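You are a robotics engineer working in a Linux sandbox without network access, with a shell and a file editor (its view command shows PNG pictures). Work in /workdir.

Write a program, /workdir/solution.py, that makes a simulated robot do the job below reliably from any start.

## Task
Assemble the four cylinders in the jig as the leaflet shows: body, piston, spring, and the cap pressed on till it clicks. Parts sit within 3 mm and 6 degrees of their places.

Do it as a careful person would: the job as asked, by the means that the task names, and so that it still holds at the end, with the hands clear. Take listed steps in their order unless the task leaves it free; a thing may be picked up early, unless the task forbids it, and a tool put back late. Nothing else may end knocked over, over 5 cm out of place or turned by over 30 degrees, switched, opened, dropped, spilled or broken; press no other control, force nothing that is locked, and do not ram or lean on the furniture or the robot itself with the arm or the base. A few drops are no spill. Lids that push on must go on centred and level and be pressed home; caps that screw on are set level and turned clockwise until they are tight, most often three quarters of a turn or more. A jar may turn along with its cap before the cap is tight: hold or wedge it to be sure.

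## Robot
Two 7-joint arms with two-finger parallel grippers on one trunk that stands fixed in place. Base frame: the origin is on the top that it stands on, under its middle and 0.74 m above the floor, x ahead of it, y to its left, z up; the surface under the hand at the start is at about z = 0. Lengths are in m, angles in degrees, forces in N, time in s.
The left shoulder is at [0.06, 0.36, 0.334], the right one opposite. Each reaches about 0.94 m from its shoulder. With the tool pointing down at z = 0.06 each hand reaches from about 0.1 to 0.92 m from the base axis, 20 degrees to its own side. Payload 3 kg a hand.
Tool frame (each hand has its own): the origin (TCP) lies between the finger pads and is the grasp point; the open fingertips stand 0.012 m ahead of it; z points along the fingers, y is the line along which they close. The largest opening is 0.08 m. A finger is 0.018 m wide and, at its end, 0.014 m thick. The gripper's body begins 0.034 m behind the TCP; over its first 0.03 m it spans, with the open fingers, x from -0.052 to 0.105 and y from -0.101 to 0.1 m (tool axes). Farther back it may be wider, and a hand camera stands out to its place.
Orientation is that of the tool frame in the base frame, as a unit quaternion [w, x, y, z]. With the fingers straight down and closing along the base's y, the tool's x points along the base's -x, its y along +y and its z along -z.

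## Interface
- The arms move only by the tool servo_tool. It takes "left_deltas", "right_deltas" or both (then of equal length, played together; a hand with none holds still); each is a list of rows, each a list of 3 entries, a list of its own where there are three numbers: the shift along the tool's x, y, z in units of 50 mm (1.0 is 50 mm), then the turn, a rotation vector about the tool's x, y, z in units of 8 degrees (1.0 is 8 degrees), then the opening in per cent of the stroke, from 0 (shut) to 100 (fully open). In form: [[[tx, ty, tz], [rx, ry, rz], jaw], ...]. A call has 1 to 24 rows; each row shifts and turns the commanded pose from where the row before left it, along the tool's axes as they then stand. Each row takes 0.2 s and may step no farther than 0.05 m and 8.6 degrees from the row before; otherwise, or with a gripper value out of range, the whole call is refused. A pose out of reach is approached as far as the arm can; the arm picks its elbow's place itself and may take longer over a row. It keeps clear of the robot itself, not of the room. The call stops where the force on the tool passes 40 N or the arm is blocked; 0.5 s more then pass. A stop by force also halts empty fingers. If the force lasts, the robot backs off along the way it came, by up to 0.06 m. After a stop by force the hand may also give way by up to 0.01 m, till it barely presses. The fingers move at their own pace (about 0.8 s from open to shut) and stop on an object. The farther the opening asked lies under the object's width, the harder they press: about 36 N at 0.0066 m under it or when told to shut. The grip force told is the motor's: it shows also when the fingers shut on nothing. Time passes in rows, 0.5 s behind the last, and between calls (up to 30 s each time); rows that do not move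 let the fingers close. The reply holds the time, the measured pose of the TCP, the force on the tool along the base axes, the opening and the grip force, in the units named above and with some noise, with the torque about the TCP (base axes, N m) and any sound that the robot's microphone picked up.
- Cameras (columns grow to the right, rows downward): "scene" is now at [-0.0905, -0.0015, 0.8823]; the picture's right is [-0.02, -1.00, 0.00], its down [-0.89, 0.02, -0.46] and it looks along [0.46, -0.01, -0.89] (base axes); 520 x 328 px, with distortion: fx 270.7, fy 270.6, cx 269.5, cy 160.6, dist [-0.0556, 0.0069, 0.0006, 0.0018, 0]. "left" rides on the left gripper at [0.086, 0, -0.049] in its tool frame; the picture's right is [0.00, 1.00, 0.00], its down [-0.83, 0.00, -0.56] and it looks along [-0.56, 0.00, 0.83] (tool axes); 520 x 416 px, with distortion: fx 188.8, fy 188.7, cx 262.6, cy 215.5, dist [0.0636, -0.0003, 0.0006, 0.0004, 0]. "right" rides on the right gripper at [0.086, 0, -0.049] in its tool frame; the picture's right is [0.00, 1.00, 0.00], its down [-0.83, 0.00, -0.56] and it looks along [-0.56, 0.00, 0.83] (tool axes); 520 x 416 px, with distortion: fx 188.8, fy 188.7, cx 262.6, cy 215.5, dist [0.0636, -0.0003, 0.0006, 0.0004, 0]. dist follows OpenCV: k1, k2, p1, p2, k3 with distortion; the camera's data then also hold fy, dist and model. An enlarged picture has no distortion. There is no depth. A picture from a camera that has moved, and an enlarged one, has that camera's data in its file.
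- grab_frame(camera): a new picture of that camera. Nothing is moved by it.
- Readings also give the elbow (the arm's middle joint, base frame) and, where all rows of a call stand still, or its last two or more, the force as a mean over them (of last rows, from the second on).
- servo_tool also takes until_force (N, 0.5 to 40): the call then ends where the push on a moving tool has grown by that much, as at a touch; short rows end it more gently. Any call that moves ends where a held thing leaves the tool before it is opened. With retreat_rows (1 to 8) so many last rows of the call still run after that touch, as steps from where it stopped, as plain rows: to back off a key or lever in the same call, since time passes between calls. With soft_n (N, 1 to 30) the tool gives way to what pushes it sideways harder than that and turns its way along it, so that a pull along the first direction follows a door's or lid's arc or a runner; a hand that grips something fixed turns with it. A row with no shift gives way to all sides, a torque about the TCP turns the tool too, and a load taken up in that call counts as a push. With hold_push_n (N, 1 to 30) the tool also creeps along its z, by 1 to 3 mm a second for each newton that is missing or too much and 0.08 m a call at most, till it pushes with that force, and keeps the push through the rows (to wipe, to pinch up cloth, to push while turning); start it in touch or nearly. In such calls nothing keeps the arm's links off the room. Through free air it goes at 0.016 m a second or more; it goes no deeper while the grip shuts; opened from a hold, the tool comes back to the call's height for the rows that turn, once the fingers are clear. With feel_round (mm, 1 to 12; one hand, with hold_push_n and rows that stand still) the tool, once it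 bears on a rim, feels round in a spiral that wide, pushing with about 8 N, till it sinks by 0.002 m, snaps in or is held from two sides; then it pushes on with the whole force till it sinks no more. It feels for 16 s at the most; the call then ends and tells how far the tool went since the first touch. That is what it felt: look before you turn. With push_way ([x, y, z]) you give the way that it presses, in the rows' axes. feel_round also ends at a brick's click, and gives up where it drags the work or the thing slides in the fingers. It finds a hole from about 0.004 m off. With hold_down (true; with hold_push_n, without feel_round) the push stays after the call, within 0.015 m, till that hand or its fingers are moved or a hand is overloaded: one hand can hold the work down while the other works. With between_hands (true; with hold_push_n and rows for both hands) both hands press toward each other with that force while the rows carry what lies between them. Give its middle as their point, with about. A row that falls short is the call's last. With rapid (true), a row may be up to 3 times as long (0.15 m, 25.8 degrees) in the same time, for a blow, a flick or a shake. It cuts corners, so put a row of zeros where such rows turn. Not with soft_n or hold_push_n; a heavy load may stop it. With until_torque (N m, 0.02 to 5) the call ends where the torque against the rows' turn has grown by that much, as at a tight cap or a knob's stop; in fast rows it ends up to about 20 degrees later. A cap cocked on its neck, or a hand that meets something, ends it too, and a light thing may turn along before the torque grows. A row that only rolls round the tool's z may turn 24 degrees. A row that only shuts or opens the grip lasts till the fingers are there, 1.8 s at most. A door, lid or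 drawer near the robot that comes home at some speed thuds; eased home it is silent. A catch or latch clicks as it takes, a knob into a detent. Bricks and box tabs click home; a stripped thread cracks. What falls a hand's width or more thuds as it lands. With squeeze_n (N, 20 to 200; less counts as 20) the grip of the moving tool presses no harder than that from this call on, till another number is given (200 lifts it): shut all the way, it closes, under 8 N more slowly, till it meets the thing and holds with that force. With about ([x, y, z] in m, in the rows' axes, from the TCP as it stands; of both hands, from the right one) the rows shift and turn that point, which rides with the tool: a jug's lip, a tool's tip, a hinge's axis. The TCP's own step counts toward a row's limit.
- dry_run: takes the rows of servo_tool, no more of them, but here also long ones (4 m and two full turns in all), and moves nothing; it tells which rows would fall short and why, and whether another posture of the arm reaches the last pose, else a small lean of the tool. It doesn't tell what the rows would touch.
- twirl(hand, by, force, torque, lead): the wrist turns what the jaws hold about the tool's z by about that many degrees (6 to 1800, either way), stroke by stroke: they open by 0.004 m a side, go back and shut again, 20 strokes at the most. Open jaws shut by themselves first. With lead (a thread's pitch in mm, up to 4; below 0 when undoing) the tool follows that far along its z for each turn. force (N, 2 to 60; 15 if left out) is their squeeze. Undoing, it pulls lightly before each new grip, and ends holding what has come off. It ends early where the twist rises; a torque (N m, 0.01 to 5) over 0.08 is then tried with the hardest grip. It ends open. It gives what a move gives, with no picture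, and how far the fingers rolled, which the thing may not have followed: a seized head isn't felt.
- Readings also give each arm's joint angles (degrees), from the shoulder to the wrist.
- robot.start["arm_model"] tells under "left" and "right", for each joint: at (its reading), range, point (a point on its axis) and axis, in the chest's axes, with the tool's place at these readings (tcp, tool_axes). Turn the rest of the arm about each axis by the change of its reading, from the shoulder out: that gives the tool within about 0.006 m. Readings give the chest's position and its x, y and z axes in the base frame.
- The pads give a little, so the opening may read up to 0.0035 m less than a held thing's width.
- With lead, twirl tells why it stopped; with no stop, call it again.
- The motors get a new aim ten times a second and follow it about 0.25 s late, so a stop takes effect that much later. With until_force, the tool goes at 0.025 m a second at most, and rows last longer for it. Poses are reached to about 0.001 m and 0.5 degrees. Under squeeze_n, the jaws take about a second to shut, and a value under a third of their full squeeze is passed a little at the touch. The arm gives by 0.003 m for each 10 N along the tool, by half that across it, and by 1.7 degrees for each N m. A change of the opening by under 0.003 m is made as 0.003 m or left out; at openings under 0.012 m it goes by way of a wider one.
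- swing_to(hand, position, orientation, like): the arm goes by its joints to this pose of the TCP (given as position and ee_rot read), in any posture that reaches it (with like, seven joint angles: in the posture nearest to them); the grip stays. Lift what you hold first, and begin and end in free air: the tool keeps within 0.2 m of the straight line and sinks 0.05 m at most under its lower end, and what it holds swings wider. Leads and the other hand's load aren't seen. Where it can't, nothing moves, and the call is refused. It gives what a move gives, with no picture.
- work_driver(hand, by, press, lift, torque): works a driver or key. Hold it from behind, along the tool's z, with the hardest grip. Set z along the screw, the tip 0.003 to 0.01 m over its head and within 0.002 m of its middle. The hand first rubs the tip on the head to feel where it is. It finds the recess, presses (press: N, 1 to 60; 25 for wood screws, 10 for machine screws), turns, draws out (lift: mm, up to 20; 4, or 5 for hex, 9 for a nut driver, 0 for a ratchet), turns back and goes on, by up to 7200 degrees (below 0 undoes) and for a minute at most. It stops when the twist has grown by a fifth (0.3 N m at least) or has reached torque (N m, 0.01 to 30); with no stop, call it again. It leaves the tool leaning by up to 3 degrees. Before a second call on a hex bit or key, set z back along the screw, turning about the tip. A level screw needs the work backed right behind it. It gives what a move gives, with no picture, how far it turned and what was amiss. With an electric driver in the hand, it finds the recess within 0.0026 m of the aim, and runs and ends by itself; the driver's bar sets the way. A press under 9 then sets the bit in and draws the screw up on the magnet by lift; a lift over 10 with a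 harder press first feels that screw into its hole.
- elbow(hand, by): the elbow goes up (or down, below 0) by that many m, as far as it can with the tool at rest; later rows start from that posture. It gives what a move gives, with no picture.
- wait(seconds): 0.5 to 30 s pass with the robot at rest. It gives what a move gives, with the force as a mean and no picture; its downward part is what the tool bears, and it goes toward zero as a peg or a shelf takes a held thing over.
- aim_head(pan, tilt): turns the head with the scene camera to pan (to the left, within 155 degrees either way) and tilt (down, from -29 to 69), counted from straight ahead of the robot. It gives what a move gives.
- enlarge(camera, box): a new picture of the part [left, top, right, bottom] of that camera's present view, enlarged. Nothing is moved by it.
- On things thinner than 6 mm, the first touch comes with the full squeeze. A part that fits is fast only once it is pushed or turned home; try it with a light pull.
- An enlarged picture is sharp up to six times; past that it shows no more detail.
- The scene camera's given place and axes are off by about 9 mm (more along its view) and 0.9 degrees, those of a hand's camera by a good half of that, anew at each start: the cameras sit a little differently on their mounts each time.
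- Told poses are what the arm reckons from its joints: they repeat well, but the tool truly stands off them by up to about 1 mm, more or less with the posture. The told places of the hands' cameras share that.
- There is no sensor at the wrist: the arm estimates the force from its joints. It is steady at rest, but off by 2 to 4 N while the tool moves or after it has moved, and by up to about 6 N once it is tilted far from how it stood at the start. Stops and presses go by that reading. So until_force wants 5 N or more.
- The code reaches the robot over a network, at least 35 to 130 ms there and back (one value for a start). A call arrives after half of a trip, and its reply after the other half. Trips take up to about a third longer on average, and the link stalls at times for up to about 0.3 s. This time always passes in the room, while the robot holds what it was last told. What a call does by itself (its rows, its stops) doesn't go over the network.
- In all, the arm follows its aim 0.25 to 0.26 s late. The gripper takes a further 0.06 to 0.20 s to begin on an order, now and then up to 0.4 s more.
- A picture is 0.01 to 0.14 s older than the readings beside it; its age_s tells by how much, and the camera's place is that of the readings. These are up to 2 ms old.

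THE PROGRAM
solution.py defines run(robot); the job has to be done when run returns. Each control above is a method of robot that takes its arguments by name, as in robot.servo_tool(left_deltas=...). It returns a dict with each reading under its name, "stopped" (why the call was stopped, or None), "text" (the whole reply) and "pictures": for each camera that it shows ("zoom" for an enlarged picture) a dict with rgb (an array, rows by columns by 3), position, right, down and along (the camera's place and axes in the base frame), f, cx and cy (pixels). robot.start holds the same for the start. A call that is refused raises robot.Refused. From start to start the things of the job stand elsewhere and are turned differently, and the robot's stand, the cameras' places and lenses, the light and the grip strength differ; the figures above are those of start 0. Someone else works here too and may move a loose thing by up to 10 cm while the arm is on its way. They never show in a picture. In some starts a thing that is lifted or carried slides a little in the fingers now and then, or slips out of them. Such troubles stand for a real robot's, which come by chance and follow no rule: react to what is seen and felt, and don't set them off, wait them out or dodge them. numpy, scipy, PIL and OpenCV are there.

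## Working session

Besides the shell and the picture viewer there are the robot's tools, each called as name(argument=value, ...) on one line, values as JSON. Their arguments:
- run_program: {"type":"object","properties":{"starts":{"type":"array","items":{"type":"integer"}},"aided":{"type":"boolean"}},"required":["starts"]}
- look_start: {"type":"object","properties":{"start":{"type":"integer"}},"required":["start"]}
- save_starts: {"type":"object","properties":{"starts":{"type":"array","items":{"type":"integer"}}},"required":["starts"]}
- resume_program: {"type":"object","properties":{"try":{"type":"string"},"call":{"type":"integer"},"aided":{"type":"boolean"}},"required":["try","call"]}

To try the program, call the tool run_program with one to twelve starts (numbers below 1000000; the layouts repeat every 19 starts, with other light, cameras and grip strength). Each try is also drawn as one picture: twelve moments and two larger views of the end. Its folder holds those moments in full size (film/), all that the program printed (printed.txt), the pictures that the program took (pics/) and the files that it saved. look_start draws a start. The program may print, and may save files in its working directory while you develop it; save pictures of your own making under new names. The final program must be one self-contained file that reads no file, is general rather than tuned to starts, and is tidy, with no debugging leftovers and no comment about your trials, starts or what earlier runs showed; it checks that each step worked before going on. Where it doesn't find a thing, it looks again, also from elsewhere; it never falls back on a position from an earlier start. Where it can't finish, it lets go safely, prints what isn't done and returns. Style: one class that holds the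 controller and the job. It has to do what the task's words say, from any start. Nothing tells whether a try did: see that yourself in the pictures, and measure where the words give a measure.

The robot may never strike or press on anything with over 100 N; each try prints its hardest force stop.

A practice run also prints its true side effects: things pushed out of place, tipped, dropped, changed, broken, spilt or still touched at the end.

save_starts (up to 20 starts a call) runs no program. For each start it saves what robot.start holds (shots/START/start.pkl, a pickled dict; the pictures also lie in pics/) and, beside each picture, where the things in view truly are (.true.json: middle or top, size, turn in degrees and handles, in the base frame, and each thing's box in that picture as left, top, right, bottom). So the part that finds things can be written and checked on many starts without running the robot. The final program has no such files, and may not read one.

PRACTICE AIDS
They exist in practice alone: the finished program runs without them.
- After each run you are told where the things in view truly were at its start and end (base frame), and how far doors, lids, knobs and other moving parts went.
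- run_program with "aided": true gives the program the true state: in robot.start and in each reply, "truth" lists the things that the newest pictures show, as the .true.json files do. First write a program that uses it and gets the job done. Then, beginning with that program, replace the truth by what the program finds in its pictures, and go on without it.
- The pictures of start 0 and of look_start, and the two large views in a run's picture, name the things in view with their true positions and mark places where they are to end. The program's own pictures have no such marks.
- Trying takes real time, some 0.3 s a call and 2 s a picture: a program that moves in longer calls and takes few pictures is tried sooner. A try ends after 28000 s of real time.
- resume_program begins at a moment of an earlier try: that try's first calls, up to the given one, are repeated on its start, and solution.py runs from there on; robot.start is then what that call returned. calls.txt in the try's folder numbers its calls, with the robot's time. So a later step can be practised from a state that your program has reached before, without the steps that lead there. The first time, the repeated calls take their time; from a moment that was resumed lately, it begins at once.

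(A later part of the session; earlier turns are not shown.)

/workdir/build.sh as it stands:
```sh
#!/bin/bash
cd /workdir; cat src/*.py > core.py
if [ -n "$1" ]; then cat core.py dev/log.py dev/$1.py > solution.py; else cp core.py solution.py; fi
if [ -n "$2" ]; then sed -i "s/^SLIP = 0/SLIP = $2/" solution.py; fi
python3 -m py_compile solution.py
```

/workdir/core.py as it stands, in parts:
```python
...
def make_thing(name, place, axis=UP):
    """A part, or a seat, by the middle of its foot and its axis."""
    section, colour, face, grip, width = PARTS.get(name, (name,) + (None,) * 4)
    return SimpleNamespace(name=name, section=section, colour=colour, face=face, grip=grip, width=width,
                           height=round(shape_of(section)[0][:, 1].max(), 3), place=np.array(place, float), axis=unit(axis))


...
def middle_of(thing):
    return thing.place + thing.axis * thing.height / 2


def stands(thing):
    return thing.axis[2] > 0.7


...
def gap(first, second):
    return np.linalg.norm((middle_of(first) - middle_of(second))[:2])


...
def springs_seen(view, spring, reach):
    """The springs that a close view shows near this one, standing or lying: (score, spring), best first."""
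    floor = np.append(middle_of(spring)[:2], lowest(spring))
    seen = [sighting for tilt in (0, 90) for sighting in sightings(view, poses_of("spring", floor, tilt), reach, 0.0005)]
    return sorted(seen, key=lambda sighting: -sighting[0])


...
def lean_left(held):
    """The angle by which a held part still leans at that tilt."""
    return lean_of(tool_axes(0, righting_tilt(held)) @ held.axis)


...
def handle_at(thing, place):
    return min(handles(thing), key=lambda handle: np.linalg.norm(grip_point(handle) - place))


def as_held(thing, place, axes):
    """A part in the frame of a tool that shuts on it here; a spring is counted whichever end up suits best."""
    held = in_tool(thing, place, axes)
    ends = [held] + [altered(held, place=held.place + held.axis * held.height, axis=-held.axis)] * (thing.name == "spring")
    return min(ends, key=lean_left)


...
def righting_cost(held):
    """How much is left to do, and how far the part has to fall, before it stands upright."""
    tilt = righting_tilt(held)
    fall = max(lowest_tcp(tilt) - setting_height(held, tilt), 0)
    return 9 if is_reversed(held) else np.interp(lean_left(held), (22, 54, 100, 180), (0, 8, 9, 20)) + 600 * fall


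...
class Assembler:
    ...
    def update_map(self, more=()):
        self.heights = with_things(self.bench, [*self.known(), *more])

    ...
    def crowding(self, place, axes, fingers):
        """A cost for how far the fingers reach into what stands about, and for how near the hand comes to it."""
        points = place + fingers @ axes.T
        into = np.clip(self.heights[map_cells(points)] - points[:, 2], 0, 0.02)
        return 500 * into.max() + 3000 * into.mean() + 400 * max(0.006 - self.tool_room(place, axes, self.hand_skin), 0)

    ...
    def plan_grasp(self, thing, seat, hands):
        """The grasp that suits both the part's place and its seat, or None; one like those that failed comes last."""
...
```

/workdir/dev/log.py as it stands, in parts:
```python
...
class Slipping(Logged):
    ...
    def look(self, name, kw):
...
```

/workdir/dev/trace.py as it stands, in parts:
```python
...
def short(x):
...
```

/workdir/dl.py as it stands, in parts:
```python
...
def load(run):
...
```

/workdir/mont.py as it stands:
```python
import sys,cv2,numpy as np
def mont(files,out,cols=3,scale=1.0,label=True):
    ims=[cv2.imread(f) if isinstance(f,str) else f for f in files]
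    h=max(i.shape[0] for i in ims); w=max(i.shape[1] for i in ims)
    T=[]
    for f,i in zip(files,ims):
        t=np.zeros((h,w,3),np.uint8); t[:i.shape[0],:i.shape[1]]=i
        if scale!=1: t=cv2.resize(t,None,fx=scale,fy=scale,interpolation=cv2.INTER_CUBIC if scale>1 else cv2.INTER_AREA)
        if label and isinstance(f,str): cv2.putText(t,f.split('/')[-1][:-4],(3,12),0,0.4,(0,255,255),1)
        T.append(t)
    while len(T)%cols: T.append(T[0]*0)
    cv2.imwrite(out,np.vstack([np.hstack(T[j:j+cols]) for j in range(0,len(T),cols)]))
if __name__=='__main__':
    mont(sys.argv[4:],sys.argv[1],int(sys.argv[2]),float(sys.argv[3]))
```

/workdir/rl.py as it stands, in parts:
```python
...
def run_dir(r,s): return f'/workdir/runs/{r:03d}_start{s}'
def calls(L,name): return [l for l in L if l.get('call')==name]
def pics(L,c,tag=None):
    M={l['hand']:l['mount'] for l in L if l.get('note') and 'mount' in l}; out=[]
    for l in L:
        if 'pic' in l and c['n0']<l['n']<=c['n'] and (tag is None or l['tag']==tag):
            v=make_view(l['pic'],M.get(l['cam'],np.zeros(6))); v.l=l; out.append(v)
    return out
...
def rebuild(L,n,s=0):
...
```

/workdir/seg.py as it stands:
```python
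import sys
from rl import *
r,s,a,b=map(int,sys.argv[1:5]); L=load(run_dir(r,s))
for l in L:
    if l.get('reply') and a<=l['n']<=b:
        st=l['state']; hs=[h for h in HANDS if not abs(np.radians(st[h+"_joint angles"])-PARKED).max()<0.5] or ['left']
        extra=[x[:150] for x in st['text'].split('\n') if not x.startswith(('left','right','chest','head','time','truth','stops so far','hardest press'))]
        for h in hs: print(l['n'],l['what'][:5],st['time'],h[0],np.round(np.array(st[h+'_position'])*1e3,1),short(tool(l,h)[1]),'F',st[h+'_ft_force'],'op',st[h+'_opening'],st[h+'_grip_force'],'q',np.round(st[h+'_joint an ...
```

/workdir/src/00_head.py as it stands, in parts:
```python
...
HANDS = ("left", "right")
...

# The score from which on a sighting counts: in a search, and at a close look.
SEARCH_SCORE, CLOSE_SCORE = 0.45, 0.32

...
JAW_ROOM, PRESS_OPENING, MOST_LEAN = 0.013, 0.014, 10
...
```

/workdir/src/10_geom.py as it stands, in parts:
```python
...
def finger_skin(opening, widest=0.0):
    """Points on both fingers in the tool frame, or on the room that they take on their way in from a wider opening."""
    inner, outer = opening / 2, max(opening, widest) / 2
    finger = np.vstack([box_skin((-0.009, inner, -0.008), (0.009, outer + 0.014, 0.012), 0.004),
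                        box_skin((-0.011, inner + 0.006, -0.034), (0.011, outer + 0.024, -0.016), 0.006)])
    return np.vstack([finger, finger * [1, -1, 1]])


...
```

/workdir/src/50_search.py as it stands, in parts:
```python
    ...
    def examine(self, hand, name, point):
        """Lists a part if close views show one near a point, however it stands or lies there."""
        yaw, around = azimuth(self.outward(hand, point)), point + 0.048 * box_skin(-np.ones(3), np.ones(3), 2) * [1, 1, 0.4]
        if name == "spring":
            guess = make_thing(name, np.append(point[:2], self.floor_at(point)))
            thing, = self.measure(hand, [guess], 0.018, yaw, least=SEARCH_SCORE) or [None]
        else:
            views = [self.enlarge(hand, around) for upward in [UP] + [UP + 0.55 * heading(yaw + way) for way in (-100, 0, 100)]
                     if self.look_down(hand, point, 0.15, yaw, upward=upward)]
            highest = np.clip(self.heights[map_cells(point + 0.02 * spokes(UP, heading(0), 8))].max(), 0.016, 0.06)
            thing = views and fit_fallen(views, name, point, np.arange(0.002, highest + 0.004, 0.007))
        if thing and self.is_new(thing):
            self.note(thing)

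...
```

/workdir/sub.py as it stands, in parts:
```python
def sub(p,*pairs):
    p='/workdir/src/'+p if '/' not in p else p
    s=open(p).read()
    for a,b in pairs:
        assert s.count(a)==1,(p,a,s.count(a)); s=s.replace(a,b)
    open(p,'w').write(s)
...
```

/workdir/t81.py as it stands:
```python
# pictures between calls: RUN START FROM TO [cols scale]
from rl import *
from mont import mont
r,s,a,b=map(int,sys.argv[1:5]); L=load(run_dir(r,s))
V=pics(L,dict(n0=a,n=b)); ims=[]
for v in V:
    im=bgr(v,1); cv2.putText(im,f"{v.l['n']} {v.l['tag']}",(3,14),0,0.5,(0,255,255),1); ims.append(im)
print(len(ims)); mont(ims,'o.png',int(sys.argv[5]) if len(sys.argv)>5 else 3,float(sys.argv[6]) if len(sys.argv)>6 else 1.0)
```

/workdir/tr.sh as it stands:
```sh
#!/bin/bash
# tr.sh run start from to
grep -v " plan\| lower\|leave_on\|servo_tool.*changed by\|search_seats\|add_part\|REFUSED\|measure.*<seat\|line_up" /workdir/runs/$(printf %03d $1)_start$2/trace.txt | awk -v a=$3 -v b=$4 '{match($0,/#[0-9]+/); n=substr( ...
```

View /workdir/runs/032_start118/film.png

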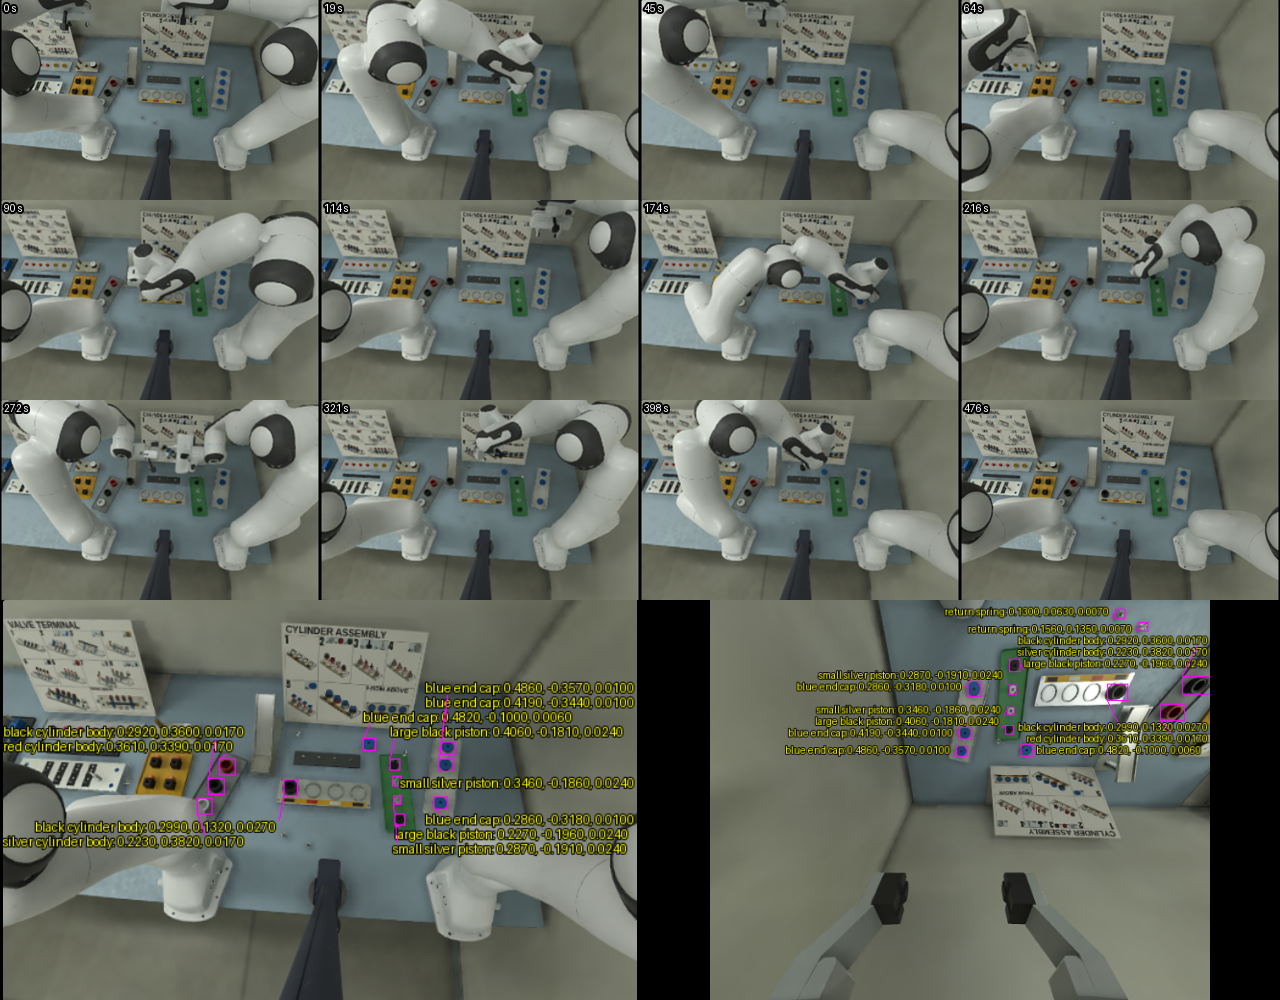

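```bash
cd /workdir && cat > t92.py <<'E'
from rl import *
import collections
rs=[int(x) for x in sys.argv[1:]]; H=[]; T=[]; big=[]
for r in rs:
  for d in sorted(glob.glob(f'runs/{r:03d}_start*')):
    try: L=load(d)
    except Exception: continue
    R=[l for l in L if l.get('reply')]
    for c in calls(L,'insert')+calls(L,'put_down'):
        h=c['args'][0]; S=[l for l in R if c['n0']<=l['n']<=c['n']]
        z=max(l['state'][h+'_position'][2] for l in S); sw=sum(l['what']=='swing_to' for l in S)
        H.append((c['call'],z,sw)); T.append(S[-1]['state']['time']-S[0]['state']['time'])
        if z>0.3: big.append((d[5:],c['call'],c['n0'],round(z,2),sw))
for k in ('insert','put_down'):
    z=np.array([x[1] for x in H if x[0]==k]); print(k,len(z),np.histogram(z,[0,.1,.13,.16,.2,.25,.3,.4,1])[0],'swings',np.mean([x[2]>0 for x in H if x[0]==k]).round(2))
print(np.percentile(T,[10,50,90])); print(big)
E
python3 t92.py 28 29 31
```

```text
insert 411 [ 11 325  68   3   1   1   0   2] swings 0.15
put_down 111 [23 17 56  0  3  1  0 11] swings 0.57
[ 6.5 11.4 17. ]
[('028_start34', 'put_down', 507, 0.69, 5), ('029_start100', 'put_down', 258, 0.69, 4), ('029_start101', 'put_down', 528, 0.69, 2), ('029_start107', 'put_down', 1284, 0.69, 1), ('031_start107', 'put_down', 894, 0.69, 4), ('031_start117', 'insert', 573, 0.69, 1), ('031_start117', 'put_down', 986, 0.69, 3), ('031_start117', 'put_down', 1020, 0.69, 3), ('031_start118', 'put_down', 827, 0.69, 4), ('031_start118', 'put_down', 893, 0.69, 2), ('031_start119', 'put_down', 768, 0.69, 2), ('031_start119', 'put_down', 1127, 0.69, 2), ('031_start56', 'insert', 1598, 0.69, 1)]
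```

```bash
cd /workdir && ./build.sh trace 3 && cat > t93.py <<'E'
from rl import *
import time
for r,s,n in ((31,34,381),(31,101,306)):
    L=load(run_dir(r,s)); a=rebuild(L,n,s)
    c=[c for c in calls(L,'grip') if c['n0']==n][0]; th=make_thing(c['args'][0].name,c['args'][0].place,c['args'][0].axis)
    a.parts=[p for p in a.parts if gap(p,th)>0.005]; a.update_map()
    for k in range(4):
        t0=time.time(); ch=a.plan_grasp(th,2,HANDS); h=handle_at(th,ch[1]); held=as_held(h,*ch[1:3])
        print(s,short(ch[:3]),'width',h.width,'crowd %.1f'%a.crowding(*ch[1:3],finger_skin(h.width+JAW_ROOM)),'lean',round(lean_left(held)),'cost',round(righting_cost(held),1),round(time.time()-t0,1)); a.failed_grasps.append(ch)
L=load(run_dir(31,56))
for c in calls(L,'measure'):
    if len(c['args'][1])==2 and 540<c['n']<800:
        v=pics(L,c)[-1]; p=c['args'][1][0].place
        print(c['n'],[(round(sc,2),short(sp)) for sc,sp in springs_seen(v,make_thing('spring',np.append(p[:2],0.039)),0.018)[:2]])
E
python3 t93.py
```

```text
34 [right, [374.4, 24.0, 22.7], R(yaw -135 tilt -20)] width 0.029 crowd 0.0 lean 43 cost 5.2 0.6
34 [left, [369.5, 19.0, 22.2], R(yaw -135 tilt 15)] width 0.029 crowd 0.3 lean 78 cost 8.5 0.7
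34 [right, [369.5, 19.0, 21.7], R(yaw 45 tilt -10)] width 0.029 crowd 0.3 lean 94 cost 8.9 0.7
34 [left, [371.6, 21.1, 23.2], R(yaw 45 tilt 42)] width 0.029 crowd 1.7 lean 45 cost 5.7 0.6
101 [right, [373.7, -10.6, 23.0], R(yaw 54 tilt 30)] width 0.029 crowd 0.0 lean 58 cost 8.1 0.6
101 [left, [373.7, -10.6, 22.4], R(yaw -126 tilt -20)] width 0.029 crowd 0.0 lean 45 cost 8.5 0.6
101 [left, [371.9, -13.0, 22.0], R(yaw -126 tilt 15)] width 0.029 crowd 0.5 lean 78 cost 8.5 0.7
101 [right, [371.9, -13.0, 21.5], R(yaw 54 tilt -10)] width 0.029 crowd 0.9 lean 94 cost 8.9 0.6
573 [(np.float64(0.45), '<spring [297.6, 58.9, 46.0] ax[0.03, 1.0, 0.0]>'), (np.float64(0.45), '<spring [280.6, 66.0, 46.0] ax[0.74, 0.67, 0.0]>')]
690 [(0.56, '<spring [304.5, 74.4, 39.0] ax[0.0, 0.0, 1.0]>'), (np.float64(0.39), '<spring [292.3, 59.7, 46.0] ax[0.28, 0.96, 0.0]>')]
747 [(np.float64(0.47), '<spring [292.7, 87.0, 46.0] ax[-0.67, 0.74, 0.0]>'), (np.float64(0.46), '<spring [302.4, 90.4, 46.0] ax[0.53, 0.85, 0.0]>')]
769 [(np.float64(0.43), '<spring [294.0, 24.1, 46.0] ax[-0.17, 0.98, 0.0]>'), (np.float64(0.42), '<spring [296.8, 24.5, 46.0] ax[0.07, 1.0, 0.0]>')]
```

```bash
cd /workdir && cat > t94.py <<'E'
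from rl import *
S=[];Y=[]
for r,s in [(31,x) for x in (34,101,107,116,117,118,119)]+[(29,x) for x in (100,102,104,105,106)]:
    L=load(run_dir(r,s))
    for c in calls(L,'measure'):
        if len(c['args'][1])==2 and pics(L,c):
            v=pics(L,c)[-1]; p=c['args'][1][0].place
            seen=[(sc,sp) for sc,sp in springs_seen(v,make_thing('spring',np.append(p[:2],0.039)),0.018) if np.linalg.norm((middle_of(sp)-p)[:2])>0.009]
            S.append(max([sc for sc,sp in seen if stands(sp)],default=0)); Y.append(max([sc for sc,sp in seen if not stands(sp)],default=0))
print(len(S),np.sort(S)[-12:].round(2),np.sort(Y)[-20:].round(2))
E
python3 t94.py
```

```text
101 [0 0 0 0 0 0 0 0 0 0 0 0] [0.43 0.44 0.44 0.44 0.44 0.44 0.44 0.44 0.44 0.44 0.44 0.44 0.45 0.45 0.45 0.45 0.46 0.46 0.47 0.49]
```

```bash
cd /workdir && python3 - <<'E'
from sub import *
sub('00_head.py',('''# The score from which on a sighting counts: in a search, and at a close look.
SEARCH_SCORE, CLOSE_SCORE = 0.45, 0.32''','''# The score from which on a sighting counts: in a search, at a close look, and for a spring that turns up anew.
SEARCH_SCORE, CLOSE_SCORE, STRAY_SCORE = 0.45, 0.32, 0.5'''))
sub('50_search.py',('least=SEARCH_SCORE','least=STRAY_SCORE'))
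E
./build.sh trace 3
```

```text
(no output)
```

run_program(starts=[120,121,122,123,124,125,126,127], aided=true)

```text
start 120: the program ran to its end; ended at 1124 s after 714 calls; force stops 0; side effects: none; picture: runs/033_start120/film.png
truly, at the start (base frame, m): black cylinder body middle [0.375, 0.281, 0.041], turned -85.0 degrees; small silver piston middle [0.339, -0.136, 0.024], turned -80.0 degrees; red cylinder body middle [0.443, 0.42, 0.017], turned -68.0 degrees; large black piston middle [0.221, -0.157, 0.024], turned -80.0 degrees; return spring middle [0.515, 0.184, 0.007], turned -172.0 degrees; silver cylinder body middle [0.31, 0.367, 0.017], turned -68.0 degrees; large black piston middle [0.398, -0.126, 0.024], turned -80.0 degrees; return spring middle [0.467, -0.059, 0.007], turned -96.0 degrees; black cylinder body middle [0.377, 0.393, 0.017], turned -68.0 degrees; small silver piston middle [0.28, -0.146, 0.024], turned -80.0 degrees; return spring middle [0.369, 0.03, 0.007], turned 33.0 degrees; blue end cap middle [0.232, -0.309, 0.01], turned -81.0 degrees; blue end cap middle [0.299, -0.298, 0.01], turned -81.0 degrees; blue end cap middle [0.367, -0.287, 0.01], turned -81.0 degrees; blue end cap middle [0.434, -0.276, 0.01], turned -81.0 degrees; leaflet middle [0.646, 0.026, 0.133], turned -92.0 degrees
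truly, at the end (base frame, m): black cylinder body middle [0.297, -0.022, 0.027], turned 54.0 degrees; red cylinder body middle [0.298, 0.114, 0.027], turned -116.0 degrees; return spring middle [0.298, 0.115, 0.029], turned -139.0 degrees; silver cylinder body middle [0.298, 0.046, 0.027], turned 53.0 degrees; return spring middle [0.299, 0.047, 0.029], turned -157.0 degrees; black cylinder body middle [0.298, 0.182, 0.027], turned -112.0 degrees; small silver piston middle [0.297, -0.022, 0.037], turned -78.0 degrees; return spring middle [0.297, 0.183, 0.029], turned 35.0 degrees; blue end cap middle [0.297, -0.022, 0.043], turned -67.0 degrees; blue end cap middle [0.298, 0.114, 0.042], turned -119.0 degrees; blue end cap middle [0.298, 0.182, 0.043], turned 115.0 degrees; blue end cap middle [0.298, 0.046, 0.043], turned 26.0 degrees
  slip #136 black body travel [297, 183, 67] -> [366, 179, 13] tilt 180
  slip #213 silver body travel [299, 48, 69] -> [370, 65, 20] tilt 90
  slip #401 spring travel [368, 189, 112] -> [358, 60, 7] tilt 0
  slip #457 spring travel [460, 200, 130] -> [504, 176, 7] tilt 0
  slip #499 spring travel [299, -31, 126] -> [341, -14, 7] tilt 0
stacks [4, 4, 4, 4] pressed [0, 1, 2, 3] calls 714 pics 175 time 1124.0 bumps 0 put_down@245 pass_ove@290

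start 121: the program ran to its end; ended at 1379 s after 820 calls; force stops 0; side effects: none; picture: runs/033_start121/film.png
truly, at the start (base frame, m): black cylinder body middle [0.368, 0.18, 0.041], turned -90.0 degrees; small silver piston middle [0.33, -0.215, 0.024], turned -84.0 degrees; red cylinder body middle [0.458, 0.327, 0.017], turned -90.0 degrees; large black piston middle [0.211, -0.227, 0.024], turned -84.0 degrees; return spring middle [0.536, 0.281, 0.007], turned -65.0 degrees; silver cylinder body middle [0.314, 0.327, 0.017], turned -90.0 degrees; large black piston middle [0.39, -0.21, 0.024], turned -84.0 degrees; black cylinder body middle [0.386, 0.327, 0.017], turned -90.0 degrees; small silver piston middle [0.271, -0.221, 0.024], turned -84.0 degrees; blue end cap middle [0.288, -0.359, 0.01], turned -91.0 degrees; blue end cap middle [0.356, -0.36, 0.01], turned -91.0 degrees; blue end cap middle [0.424, -0.362, 0.01], turned -91.0 degrees; blue end cap middle [0.492, -0.363, 0.01], turned -91.0 degrees; leaflet middle [0.634, -0.082, 0.133], turned -89.0 degrees; pressure gauge middle [0.473, 0.437, 0.027], turned -90.0 degrees; green air coupling middle [0.473, 0.493, 0.027], turned -90.0 degrees
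truly, at the end (base frame, m): black cylinder body middle [0.298, 0.082, 0.027], turned -90.0 degrees; return spring middle [0.297, 0.012, 0.029], turned 156.0 degrees; red cylinder body middle [0.298, 0.013, 0.027], turned -29.0 degrees; return spring middle [0.298, -0.124, 0.029], turned -73.0 degrees; silver cylinder body middle [0.299, -0.054, 0.027], turned -93.0 degrees; large black piston middle [0.298, 0.013, 0.037], turned -100.0 degrees; return spring middle [0.299, 0.082, 0.029], turned -63.0 degrees; black cylinder body middle [0.298, -0.123, 0.027], turned -148.0 degrees; small silver piston middle [0.299, -0.123, 0.037], turned -84.0 degrees; blue end cap middle [0.299, 0.082, 0.043], turned -136.0 degrees; blue end cap middle [0.298, 0.013, 0.043], turned -1.0 degrees; blue end cap middle [0.299, -0.054, 0.042], turned -10.0 degrees; blue end cap middle [0.298, -0.123, 0.042], turned -77.0 degrees
  slip #166 silver body travel [300, 198, 127] -> [368, 247, 13] tilt 0
  slip #217 black body travel [408, 221, 123] -> [412, 235, 20] tilt 90
  slip #333 silver piston grip [332, -203, 82] -> [332, -207, 24] tilt 0
  slip #453 spring travel [344, 66, 112] -> [254, 26, 21] tilt 0
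  slip #557 spring travel [324, -86, 218] -> [377, -44, 7] tilt 0
  slip #680 cap travel [298, -54, 94] -> [367, -74, 6] tilt 0
  slip #756 cap travel [370, -174, 101] -> [426, -279, 6] tilt 0
stacks [4, 4, 4, 4] pressed [0, 1, 2, 3] calls 820 pics 205 time 1379.2 bumps 0 put_down@248 put_down@278 grip@326

start 122: the program ran to its end; ended at 1293 s after 775 calls; force stops 0; side effects: none; picture: runs/033_start122/film.png
truly, at the start (base frame, m): black cylinder body middle [0.368, 0.23, 0.041], turned -90.0 degrees; small silver piston middle [0.426, -0.205, 0.024], turned -94.0 degrees; red cylinder body middle [0.431, 0.362, 0.017], turned -95.0 degrees; large black piston middle [0.307, -0.196, 0.024], turned -94.0 degrees; return spring middle [0.486, 0.268, 0.011], turned 65.0 degrees; silver cylinder body middle [0.287, 0.375, 0.017], turned -95.0 degrees; large black piston middle [0.486, -0.21, 0.024], turned -94.0 degrees; return spring middle [0.418, 0.146, 0.007], turned -122.0 degrees; black cylinder body middle [0.359, 0.369, 0.017], turned -95.0 degrees; small silver piston middle [0.367, -0.201, 0.024], turned -94.0 degrees; blue end cap middle [0.271, -0.335, 0.01], turned -101.0 degrees; blue end cap middle [0.338, -0.348, 0.01], turned -101.0 degrees; blue end cap middle [0.405, -0.361, 0.01], turned -101.0 degrees; blue end cap middle [0.471, -0.374, 0.01], turned -101.0 degrees; pressure gauge middle [0.473, 0.487, 0.027], turned -90.0 degrees; green air coupling middle [0.473, 0.543, 0.027], turned -90.0 degrees
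truly, at the end (base frame, m): black cylinder body middle [0.298, 0.132, 0.027], turned -72.0 degrees; small silver piston middle [0.297, -0.072, 0.037], turned -49.0 degrees; return spring middle [0.297, 0.065, 0.029], turned -67.0 degrees; red cylinder body middle [0.298, 0.064, 0.027], turned -147.0 degrees; return spring middle [0.296, -0.071, 0.029], turned -112.0 degrees; silver cylinder body middle [0.298, -0.004, 0.027], turned 150.0 degrees; large black piston middle [0.298, -0.004, 0.037], turned 122.0 degrees; return spring middle [0.297, 0.133, 0.029], turned -120.0 degrees; black cylinder body middle [0.297, -0.072, 0.027], turned -94.0 degrees; return spring middle [0.298, -0.004, 0.029], turned -8.0 degrees; blue end cap middle [0.298, 0.133, 0.043], turned -57.0 degrees; blue end cap middle [0.299, 0.064, 0.043], turned -85.0 degrees; blue end cap middle [0.298, -0.004, 0.043], turned -51.0 degrees; blue end cap middle [0.298, -0.072, 0.043], turned -10.0 degrees
  slip #151 red body grip [429, 358, 71] -> [428, 361, 17] tilt 0
  slip #199 silver body travel [228, 35, 116] -> [181, -180, 13] tilt 180
  slip #288 silver piston travel [327, 135, 119] -> [448, 112, 20] tilt 0
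  slip #346 black piston travel [317, -49, 117] -> [315, -125, 20] tilt 0
  slip #405 black piston travel [392, -54, 106] -> [449, -126, 24] tilt 28
  slip #693 cap travel [408, -358, 150] -> [408, -358, 10] tilt 0
stacks [4, 4, 4, 4] pressed [0, 1, 2, 3] calls 775 pics 190 time 1293.0 bumps 0 grip@142 pass_ove@235 put_down@506 measure@517 examine@517 put_down@531 put_down@575

start 123: the program ran to its end; ended at 1202 s after 715 calls; force stops 0; side effects: none; picture: runs/033_start123/film.png
truly, at the start (base frame, m): black cylinder body middle [0.318, 0.28, 0.041], turned -90.0 degrees; small silver piston middle [0.31, -0.155, 0.024], turned -90.0 degrees; return spring middle [0.389, -0.056, 0.007], turned 129.0 degrees; red cylinder body middle [0.456, 0.389, 0.017], turned -91.0 degrees; large black piston middle [0.19, -0.155, 0.024], turned -90.0 degrees; silver cylinder body middle [0.312, 0.391, 0.017], turned -91.0 degrees; large black piston middle [0.37, -0.154, 0.024], turned -90.0 degrees; return spring middle [0.446, 0.102, 0.007], turned 20.0 degrees; black cylinder body middle [0.384, 0.39, 0.017], turned -91.0 degrees; small silver piston middle [0.25, -0.155, 0.024], turned -90.0 degrees; blue end cap middle [0.212, -0.305, 0.01], turned -81.0 degrees; blue end cap middle [0.279, -0.294, 0.01], turned -81.0 degrees; blue end cap middle [0.347, -0.284, 0.01], turned -81.0 degrees; blue end cap middle [0.414, -0.274, 0.01], turned -81.0 degrees; leaflet middle [0.592, 0.02, 0.133], turned -90.0 degrees; spring holder middle [0.363, 0.08, 0.009], turned -90.0 degrees
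truly, at the end (base frame, m): black cylinder body middle [0.248, 0.182, 0.027], turned -90.0 degrees; small silver piston middle [0.248, -0.022, 0.037], turned -105.0 degrees; return spring middle [0.248, -0.021, 0.029], turned 69.0 degrees; red cylinder body middle [0.248, 0.114, 0.027], turned -166.0 degrees; return spring middle [0.249, 0.182, 0.029], turned -167.0 degrees; silver cylinder body middle [0.248, 0.046, 0.027], turned -28.0 degrees; large black piston middle [0.248, 0.046, 0.037], turned -115.0 degrees; return spring middle [0.248, 0.047, 0.029], turned 20.0 degrees; black cylinder body middle [0.249, -0.022, 0.027], turned 92.0 degrees; return spring middle [0.248, 0.116, 0.029], turned -172.0 degrees; blue end cap middle [0.248, 0.046, 0.043], turned -126.0 degrees; blue end cap middle [0.248, 0.114, 0.042], turned -60.0 degrees; blue end cap middle [0.249, 0.182, 0.043], turned 113.0 degrees; blue end cap middle [0.249, -0.022, 0.043], turned -36.0 degrees
  slip #178 silver body travel [310, 383, 151] -> [307, 382, 17] tilt 0
  slip #287 black piston grip [370, -155, 79] -> [370, -154, 24] tilt 0
  slip #401 spring travel [389, -56, 151] -> [472, -65, 7] tilt 0
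  slip #440 spring grip [464, -64, 53] -> [463, -63, 7] tilt 0
  slip #481 cap travel [343, -272, 127] -> [343, -272, 10] tilt 0
  slip #586 cap travel [295, -94, 86] -> [297, -169, 10] tilt 0
stacks [4, 4, 4, 4] pressed [0, 1, 2, 3] calls 715 pics 171 time 1202.2 bumps 0 grip@280 grip@431 grip@502

start 124: the program ran to its end; ended at 1742 s after 1040 calls; force stops 0; side effects: none; picture: runs/033_start124/film.png
truly, at the start (base frame, m): black cylinder body middle [0.368, 0.28, 0.041], turned -90.0 degrees; small silver piston middle [0.402, -0.134, 0.024], turned -85.0 degrees; red cylinder body middle [0.404, 0.429, 0.017], turned -84.0 degrees; large black piston middle [0.283, -0.145, 0.024], turned -85.0 degrees; return spring middle [0.417, -0.073, 0.007], turned 0.0 degrees; silver cylinder body middle [0.261, 0.414, 0.017], turned -84.0 degrees; large black piston middle [0.462, -0.129, 0.024], turned -85.0 degrees; return spring middle [0.485, -0.067, 0.007], turned -156.0 degrees; black cylinder body middle [0.333, 0.421, 0.017], turned -84.0 degrees; small silver piston middle [0.343, -0.14, 0.024], turned -85.0 degrees; blue end cap middle [0.22, -0.279, 0.01], turned -110.0 degrees; blue end cap middle [0.284, -0.302, 0.01], turned -110.0 degrees; blue end cap middle [0.348, -0.326, 0.01], turned -110.0 degrees; blue end cap middle [0.412, -0.349, 0.01], turned -110.0 degrees; pressure gauge middle [0.473, 0.537, 0.027], turned -90.0 degrees; green air coupling middle [0.473, 0.593, 0.027], turned -90.0 degrees
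truly, at the end (base frame, m): black cylinder body middle [0.298, 0.182, 0.027], turned -166.0 degrees; return spring middle [0.297, 0.183, 0.029], turned -87.0 degrees; red cylinder body middle [0.298, 0.114, 0.027], turned -129.0 degrees; large black piston middle [0.298, 0.046, 0.037], turned 150.0 degrees; return spring middle [0.298, 0.047, 0.029], turned -30.0 degrees; silver cylinder body middle [0.298, 0.046, 0.027], turned -28.0 degrees; large black piston middle [0.299, 0.114, 0.037], turned -56.0 degrees; return spring middle [0.485, -0.067, 0.007], turned -156.0 degrees; black cylinder body middle [0.298, -0.021, 0.027], turned -25.0 degrees; small silver piston middle [0.352, 0.218, 0.008], turned -57.0 degrees; blue end cap middle [0.298, 0.182, 0.043], turned -65.0 degrees; blue end cap middle [0.298, 0.114, 0.042], turned 85.0 degrees; blue end cap middle [0.298, 0.046, 0.042], turned -59.0 degrees; blue end cap middle [0.412, -0.349, 0.01], turned -110.0 degrees
Not done: cylinder 4 from the left lacks silver piston, spring, cap.
  slip #137 black body travel [298, 183, 67] -> [458, 224, 15] tilt 7
  slip #224 red body grip [408, 430, 64] -> [404, 430, 17] tilt 0
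  slip #271 silver body travel [299, 46, 71] -> [298, 46, 27] tilt 0
  slip #302 silver piston travel [337, 250, 127] -> [352, 218, 8] tilt 103
  slip #359 black piston travel [336, 92, 114] -> [353, 3, 9] tilt 108
  slip #991 cap grip [347, -326, 59] -> [348, -325, 10] tilt 0
stacks [4, 4, 4, 1] pressed [0, 1, 2] calls 1040 pics 264 time 1742.2 bumps 0 grip@217 ease_off@256 put_down@419 put_down@446 put_down@473 put_down@507 grip@551 grip@574 grip@598 grip@625 grip@651 grip@674 grip@699 grip@724 grip@752 grip@777 grip@803 grip@826 grip@982

start 125: the program ran to its end; ended at 1711 s after 985 calls; force stops 1, the hardest at 40 N; side effects: none; picture: runs/033_start125/film.png
truly, at the start (base frame, m): black cylinder body middle [0.375, 0.276, 0.041], turned -89.0 degrees; small silver piston middle [0.335, -0.144, 0.024], turned -90.0 degrees; red cylinder body middle [0.499, 0.418, 0.017], turned -81.0 degrees; large black piston middle [0.215, -0.143, 0.024], turned -90.0 degrees; silver cylinder body middle [0.357, 0.396, 0.017], turned -81.0 degrees; large black piston middle [0.395, -0.144, 0.024], turned -90.0 degrees; return spring middle [0.458, -0.135, 0.007], turned -73.0 degrees; black cylinder body middle [0.428, 0.407, 0.017], turned -81.0 degrees; small silver piston middle [0.275, -0.144, 0.024], turned -90.0 degrees; return spring middle [0.355, 0.077, 0.007], turned 41.0 degrees; blue end cap middle [0.202, -0.276, 0.01], turned -110.0 degrees; blue end cap middle [0.266, -0.3, 0.01], turned -110.0 degrees; blue end cap middle [0.33, -0.323, 0.01], turned -110.0 degrees; blue end cap middle [0.394, -0.346, 0.01], turned -110.0 degrees; leaflet middle [0.639, 0.031, 0.133], turned -89.0 degrees; spring holder middle [0.413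, 0.08, 0.009], turned -90.0 degrees
truly, at the end (base frame, m): black cylinder body middle [0.298, -0.021, 0.027], turned -64.0 degrees; red cylinder body middle [0.298, 0.114, 0.027], turned -111.0 degrees; silver cylinder body middle [0.299, 0.046, 0.027], turned -143.0 degrees; return spring middle [0.297, -0.021, 0.029], turned -73.0 degrees; black cylinder body middle [0.298, 0.182, 0.027], turned -110.0 degrees; small silver piston middle [0.298, -0.021, 0.037], turned -22.0 degrees; return spring middle [0.299, 0.182, 0.029], turned -53.0 degrees; blue end cap middle [0.298, 0.182, 0.042], turned -111.0 degrees; blue end cap middle [0.299, 0.114, 0.043], turned 98.0 degrees; blue end cap middle [0.299, 0.046, 0.042], turned -89.0 degrees; blue end cap middle [0.298, -0.021, 0.043], turned -64.0 degrees
  slip #133 black body travel [298, 183, 68] -> [309, 300, 13] tilt 180
  slip #259 black body grip [308, 300, 50] -> [292, 301, 13] tilt 180
  slip #399 silver piston travel [317, 218, 121] -> [227, 92, 8] tilt 103
  slip #525 silver piston travel [423, -3, 107] -> [461, 80, 8] tilt 103
  slip #636 spring travel [375, 203, 127] -> [372, 132, 7] tilt 0
  slip #683 spring grip [378, -52, 44] -> [378, -51, 7] tilt 0
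  slip #809 cap travel [270, -69, 103] -> [271, -159, 10] tilt 0
  slip #935 cap travel [379, -324, 117] -> [398, -346, 10] tilt 0
stacks [4, 4, 4, 4] pressed [0, 1, 2, 3] calls 985 pics 234 time 1710.5 bumps 0 grip@215 examine@228 grip@252 examine@266 pass_ove@295 put_down@317 put_down@349 grip@492 put_down@523 put_down@552 put_down@584 grip@676

start 126: the program ran to its end; ended at 1576 s after 946 calls; force stops 0; side effects: none; picture: runs/033_start126/film.png
truly, at the start (base frame, m): black cylinder body middle [0.368, 0.08, 0.041], turned -90.0 degrees; small silver piston middle [0.396, -0.308, 0.024], turned -83.0 degrees; return spring middle [0.488, -0.178, 0.007], turned -170.0 degrees; red cylinder body middle [0.387, 0.221, 0.017], turned -73.0 degrees; large black piston middle [0.277, -0.322, 0.024], turned -83.0 degrees; silver cylinder body middle [0.249, 0.179, 0.017], turned -73.0 degrees; large black piston middle [0.456, -0.3, 0.024], turned -83.0 degrees; black cylinder body middle [0.318, 0.2, 0.017], turned -73.0 degrees; small silver piston middle [0.337, -0.315, 0.024], turned -83.0 degrees; return spring middle [0.479, -0.104, 0.007], turned -103.0 degrees; blue end cap middle [0.279, -0.528, 0.01], turned -68.0 degrees; blue end cap middle [0.342, -0.502, 0.01], turned -68.0 degrees; blue end cap middle [0.404, -0.476, 0.01], turned -68.0 degrees; leaflet middle [0.642, -0.18, 0.133], turned -90.0 degrees; long green tray middle [0.366, -0.311, 0.005], turned -83.0 degrees; spring holder middle [0.413, -0.12, 0.009], turned -90.0 degrees
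truly, at the end (base frame, m): black cylinder body middle [0.298, -0.018, 0.027], turned -91.0 degrees; small silver piston middle [0.298, -0.222, 0.037], turned 50.0 degrees; return spring middle [0.297, -0.086, 0.029], turned 130.0 degrees; red cylinder body middle [0.298, -0.086, 0.027], turned -74.0 degrees; return spring middle [0.298, -0.154, 0.029], turned -52.0 degrees; silver cylinder body middle [0.298, -0.155, 0.027], turned -104.0 degrees; large black piston middle [0.298, -0.155, 0.037], turned -49.0 degrees; return spring middle [0.297, -0.018, 0.029], turned 88.0 degrees; black cylinder body middle [0.298, -0.222, 0.027], turned 77.0 degrees; return spring middle [0.297, -0.222, 0.029], turned 86.0 degrees; blue end cap middle [0.298, -0.222, 0.043], turned 8.0 degrees; blue end cap middle [0.298, -0.155, 0.043], turned 9.0 degrees; blue end cap middle [0.298, -0.086, 0.043], turned 8.0 degrees; blue end cap middle [0.298, -0.017, 0.043], turned -19.0 degrees
  slip #232 black piston grip [279, -323, 65] -> [277, -322, 24] tilt 0
  slip #297 silver piston travel [278, -145, 126] -> [368, -190, 8] tilt 103
  slip #423 spring travel [279, -94, 126] -> [198, 77, 7] tilt 90
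  slip #490 spring travel [366, -125, 126] -> [453, -138, 7] tilt 90
  slip #545 spring travel [448, -147, 150] -> [440, -247, 7] tilt 90
  slip #719 cap travel [407, -478, 150] -> [409, -479, 10] tilt 0
  slip #814 cap travel [290, -534, 150] -> [288, -534, 10] tilt 0
  slip #879 cap travel [282, -527, 110] -> [242, -552, 10] tilt 0
stacks [4, 4, 4, 4] pressed [0, 1, 2, 3] calls 946 pics 228 time 1576.3 bumps 0 grip@223 put_down@332 put_down@360 put_down@543 put_down@575 put_down@598 measure@610 examine@610 put_down@627 put_down@670 examine@885 examine@893

start 127: the program ran to its end; ended at 1437 s after 870 calls; force stops 0; side effects: none; picture: runs/033_start127/film.png
truly, at the start (base frame, m): black cylinder body middle [0.368, 0.28, 0.041], turned -90.0 degrees; small silver piston middle [0.406, -0.13, 0.024], turned -95.0 degrees; return spring middle [0.3, 0.254, 0.007], turned -166.0 degrees; red cylinder body middle [0.377, 0.43, 0.017], turned -93.0 degrees; large black piston middle [0.286, -0.12, 0.024], turned -95.0 degrees; return spring middle [0.4, -0.05, 0.007], turned 99.0 degrees; silver cylinder body middle [0.233, 0.437, 0.017], turned -93.0 degrees; large black piston middle [0.466, -0.135, 0.024], turned -95.0 degrees; return spring middle [0.49, 0.112, 0.007], turned 164.0 degrees; black cylinder body middle [0.305, 0.433, 0.017], turned -93.0 degrees; small silver piston middle [0.346, -0.125, 0.024], turned -95.0 degrees; blue end cap middle [0.227, -0.285, 0.01], turned -84.0 degrees; blue end cap middle [0.295, -0.278, 0.01], turned -84.0 degrees; blue end cap middle [0.363, -0.271, 0.01], turned -84.0 degrees; blue end cap middle [0.43, -0.264, 0.01], turned -84.0 degrees; leaflet middle [0.64, 0.029, 0.133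], turned -89.0 degrees
truly, at the end (base frame, m): black cylinder body middle [0.298, 0.181, 0.027], turned -61.0 degrees; small silver piston middle [0.298, -0.021, 0.037], turned -81.0 degrees; return spring middle [0.298, 0.18, 0.029], turned -170.0 degrees; red cylinder body middle [0.297, 0.114, 0.027], turned -147.0 degrees; return spring middle [0.298, -0.021, 0.029], turned 37.0 degrees; silver cylinder body middle [0.299, 0.046, 0.027], turned -169.0 degrees; return spring middle [0.297, 0.115, 0.029], turned -176.0 degrees; black cylinder body middle [0.299, -0.022, 0.027], turned 177.0 degrees; blue end cap middle [0.298, -0.021, 0.043], turned -58.0 degrees; blue end cap middle [0.297, 0.115, 0.043], turned -81.0 degrees; blue end cap middle [0.298, 0.182, 0.043], turned -101.0 degrees; blue end cap middle [0.299, 0.047, 0.043], turned -47.0 degrees
  slip #139 black body insert [298, 182, 67] -> [297, 182, 27] tilt 0
  slip #154 red body grip [374, 422, 71] -> [377, 430, 17] tilt 0
  slip #215 black body travel [282, -60, 115] -> [371, 15, 13] tilt 180
  slip #287 silver piston grip [347, -125, 82] -> [347, -125, 24] tilt 0
  slip #653 cap grip [366, -267, 52] -> [363, -271, 10] tilt 0
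  slip #719 cap grip [297, -279, 45] -> [296, -277, 10] tilt 0
  slip #809 cap travel [356, -146, 121] -> [414, -117, 10] tilt 0
stacks [4, 4, 4, 4] pressed [0, 1, 2, 3] calls 870 pics 230 time 1437.0 bumps 0 grip@147 pass_ove@247 grip@280 examine@357 examine@369 examine@381 examine@397 examine@408 examine@482 grip@503 put_down@605 measure@619 examine@619 grip@646 grip@712 examine@818
```

```bash
cd /workdir; cp -r src src_033; ./tr.sh 33 124 540 850 170 | grep "grip\|travel"; python3 seg.py 33 124 552 557 | cut -c1-150; python3 t81.py 33 124 305 330 3 0.6; grep -n "passed its limit\|blocked" runs/033_start125/trace.txt | cut -c1-250
```

```text
#551-557 grip[ right, [341, 211, 18], R(yaw 30 tilt -10)] held None holds False
#574-582 grip[ left, [341, 211, 18], R(yaw 31 tilt -10)] held None holds False
#598-606 grip[ left, [341, 211, 19], R(yaw 31 tilt 15)] held None holds False
#625-631 grip[ right, [341, 211, 17], R(yaw -149 tilt 0)] held None holds False
#651-657 grip[ right, [341, 212, 19], R(yaw 45 tilt -20)] held None holds False
#674-682 grip[ left, [341, 211, 18], R(yaw 30 tilt 15)] held None holds False
#699-705 grip[ right, [335, 208, 14], R(yaw 30 tilt -10)] held None holds False
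#724-730 grip[ left, [341, 210, 20], R(yaw -150 tilt 30)] held None holds False
#752-760 grip[ right, [340, 211, 19], R(yaw 15 tilt -20)] held None holds False
#777-783 grip[ left, [341, 211, 17], R(yaw -150 tilt 0)] held None holds False
#803-809 grip[ right, [341, 211, 19], R(yaw 45 tilt -20)] held None holds False
#826-832 grip[ left, [341, 211, 19], R(yaw 45 tilt 15)] held None holds False
#850-856 grip[ right, [208, 37, 15], R(yaw 60 tilt 15)] held <spring [-3.3, -0.0, 15] ax[0.26, 0.0, -0.96]> holds True
552 servo 911.3 r [419.4 256.9 107.7] R(yaw 31 tilt 8) F [-1.1, -0.4, -0.8] op 0.022 0.2 q [ 46  50  18  77 -11  62  34]
553 servo 912.6 r [337.7 210.3  55.8] R(yaw 30 tilt -10) F [0.8, -0.5, 0.0] op 0.022 0.1 q [ 55  37   8 113 -25  24  54]
554 servo 913.9 r [339.  210.5  36.7] R(yaw 31 tilt -10) F [1.3, 0.7, -0.7] op 0.022 0.1 q [ 56  40   8 111 -26  23  54]
555 servo 916.4 r [339.6 211.2  27.7] R(yaw 30 tilt -10) F [-1.1, -0.8, -0.1] op 0.022 0.0 q [ 56  41   7 111 -26  22  55] stopped in row 10 (right ha
556 servo 917.1 r [339.6 211.2  28.7] R(yaw 30 tilt -10) F [-1.1, -1.2, -1.0] op 0.022 0.1 q [ 56  41   7 111 -26  22  55]
557 servo 918.7 r [336.2 208.9  67.6] R(yaw 30 tilt -10) F [0.6, -0.4, -0.7] op 0.022 0.1 q [ 55  35   9 113 -25  25  53]
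8
262:  #663 servo_tool t=1155.3 right p=[0.3716, 0.1339, 0.0137] F=[-1.6, 0.3, 1.9] op=0.0126/27.8 q=[ 36.  40.  20. 116. -29.  28.  77.] stop=stopped in row 1 (right hand): the force on the tool passed its limit  []
```

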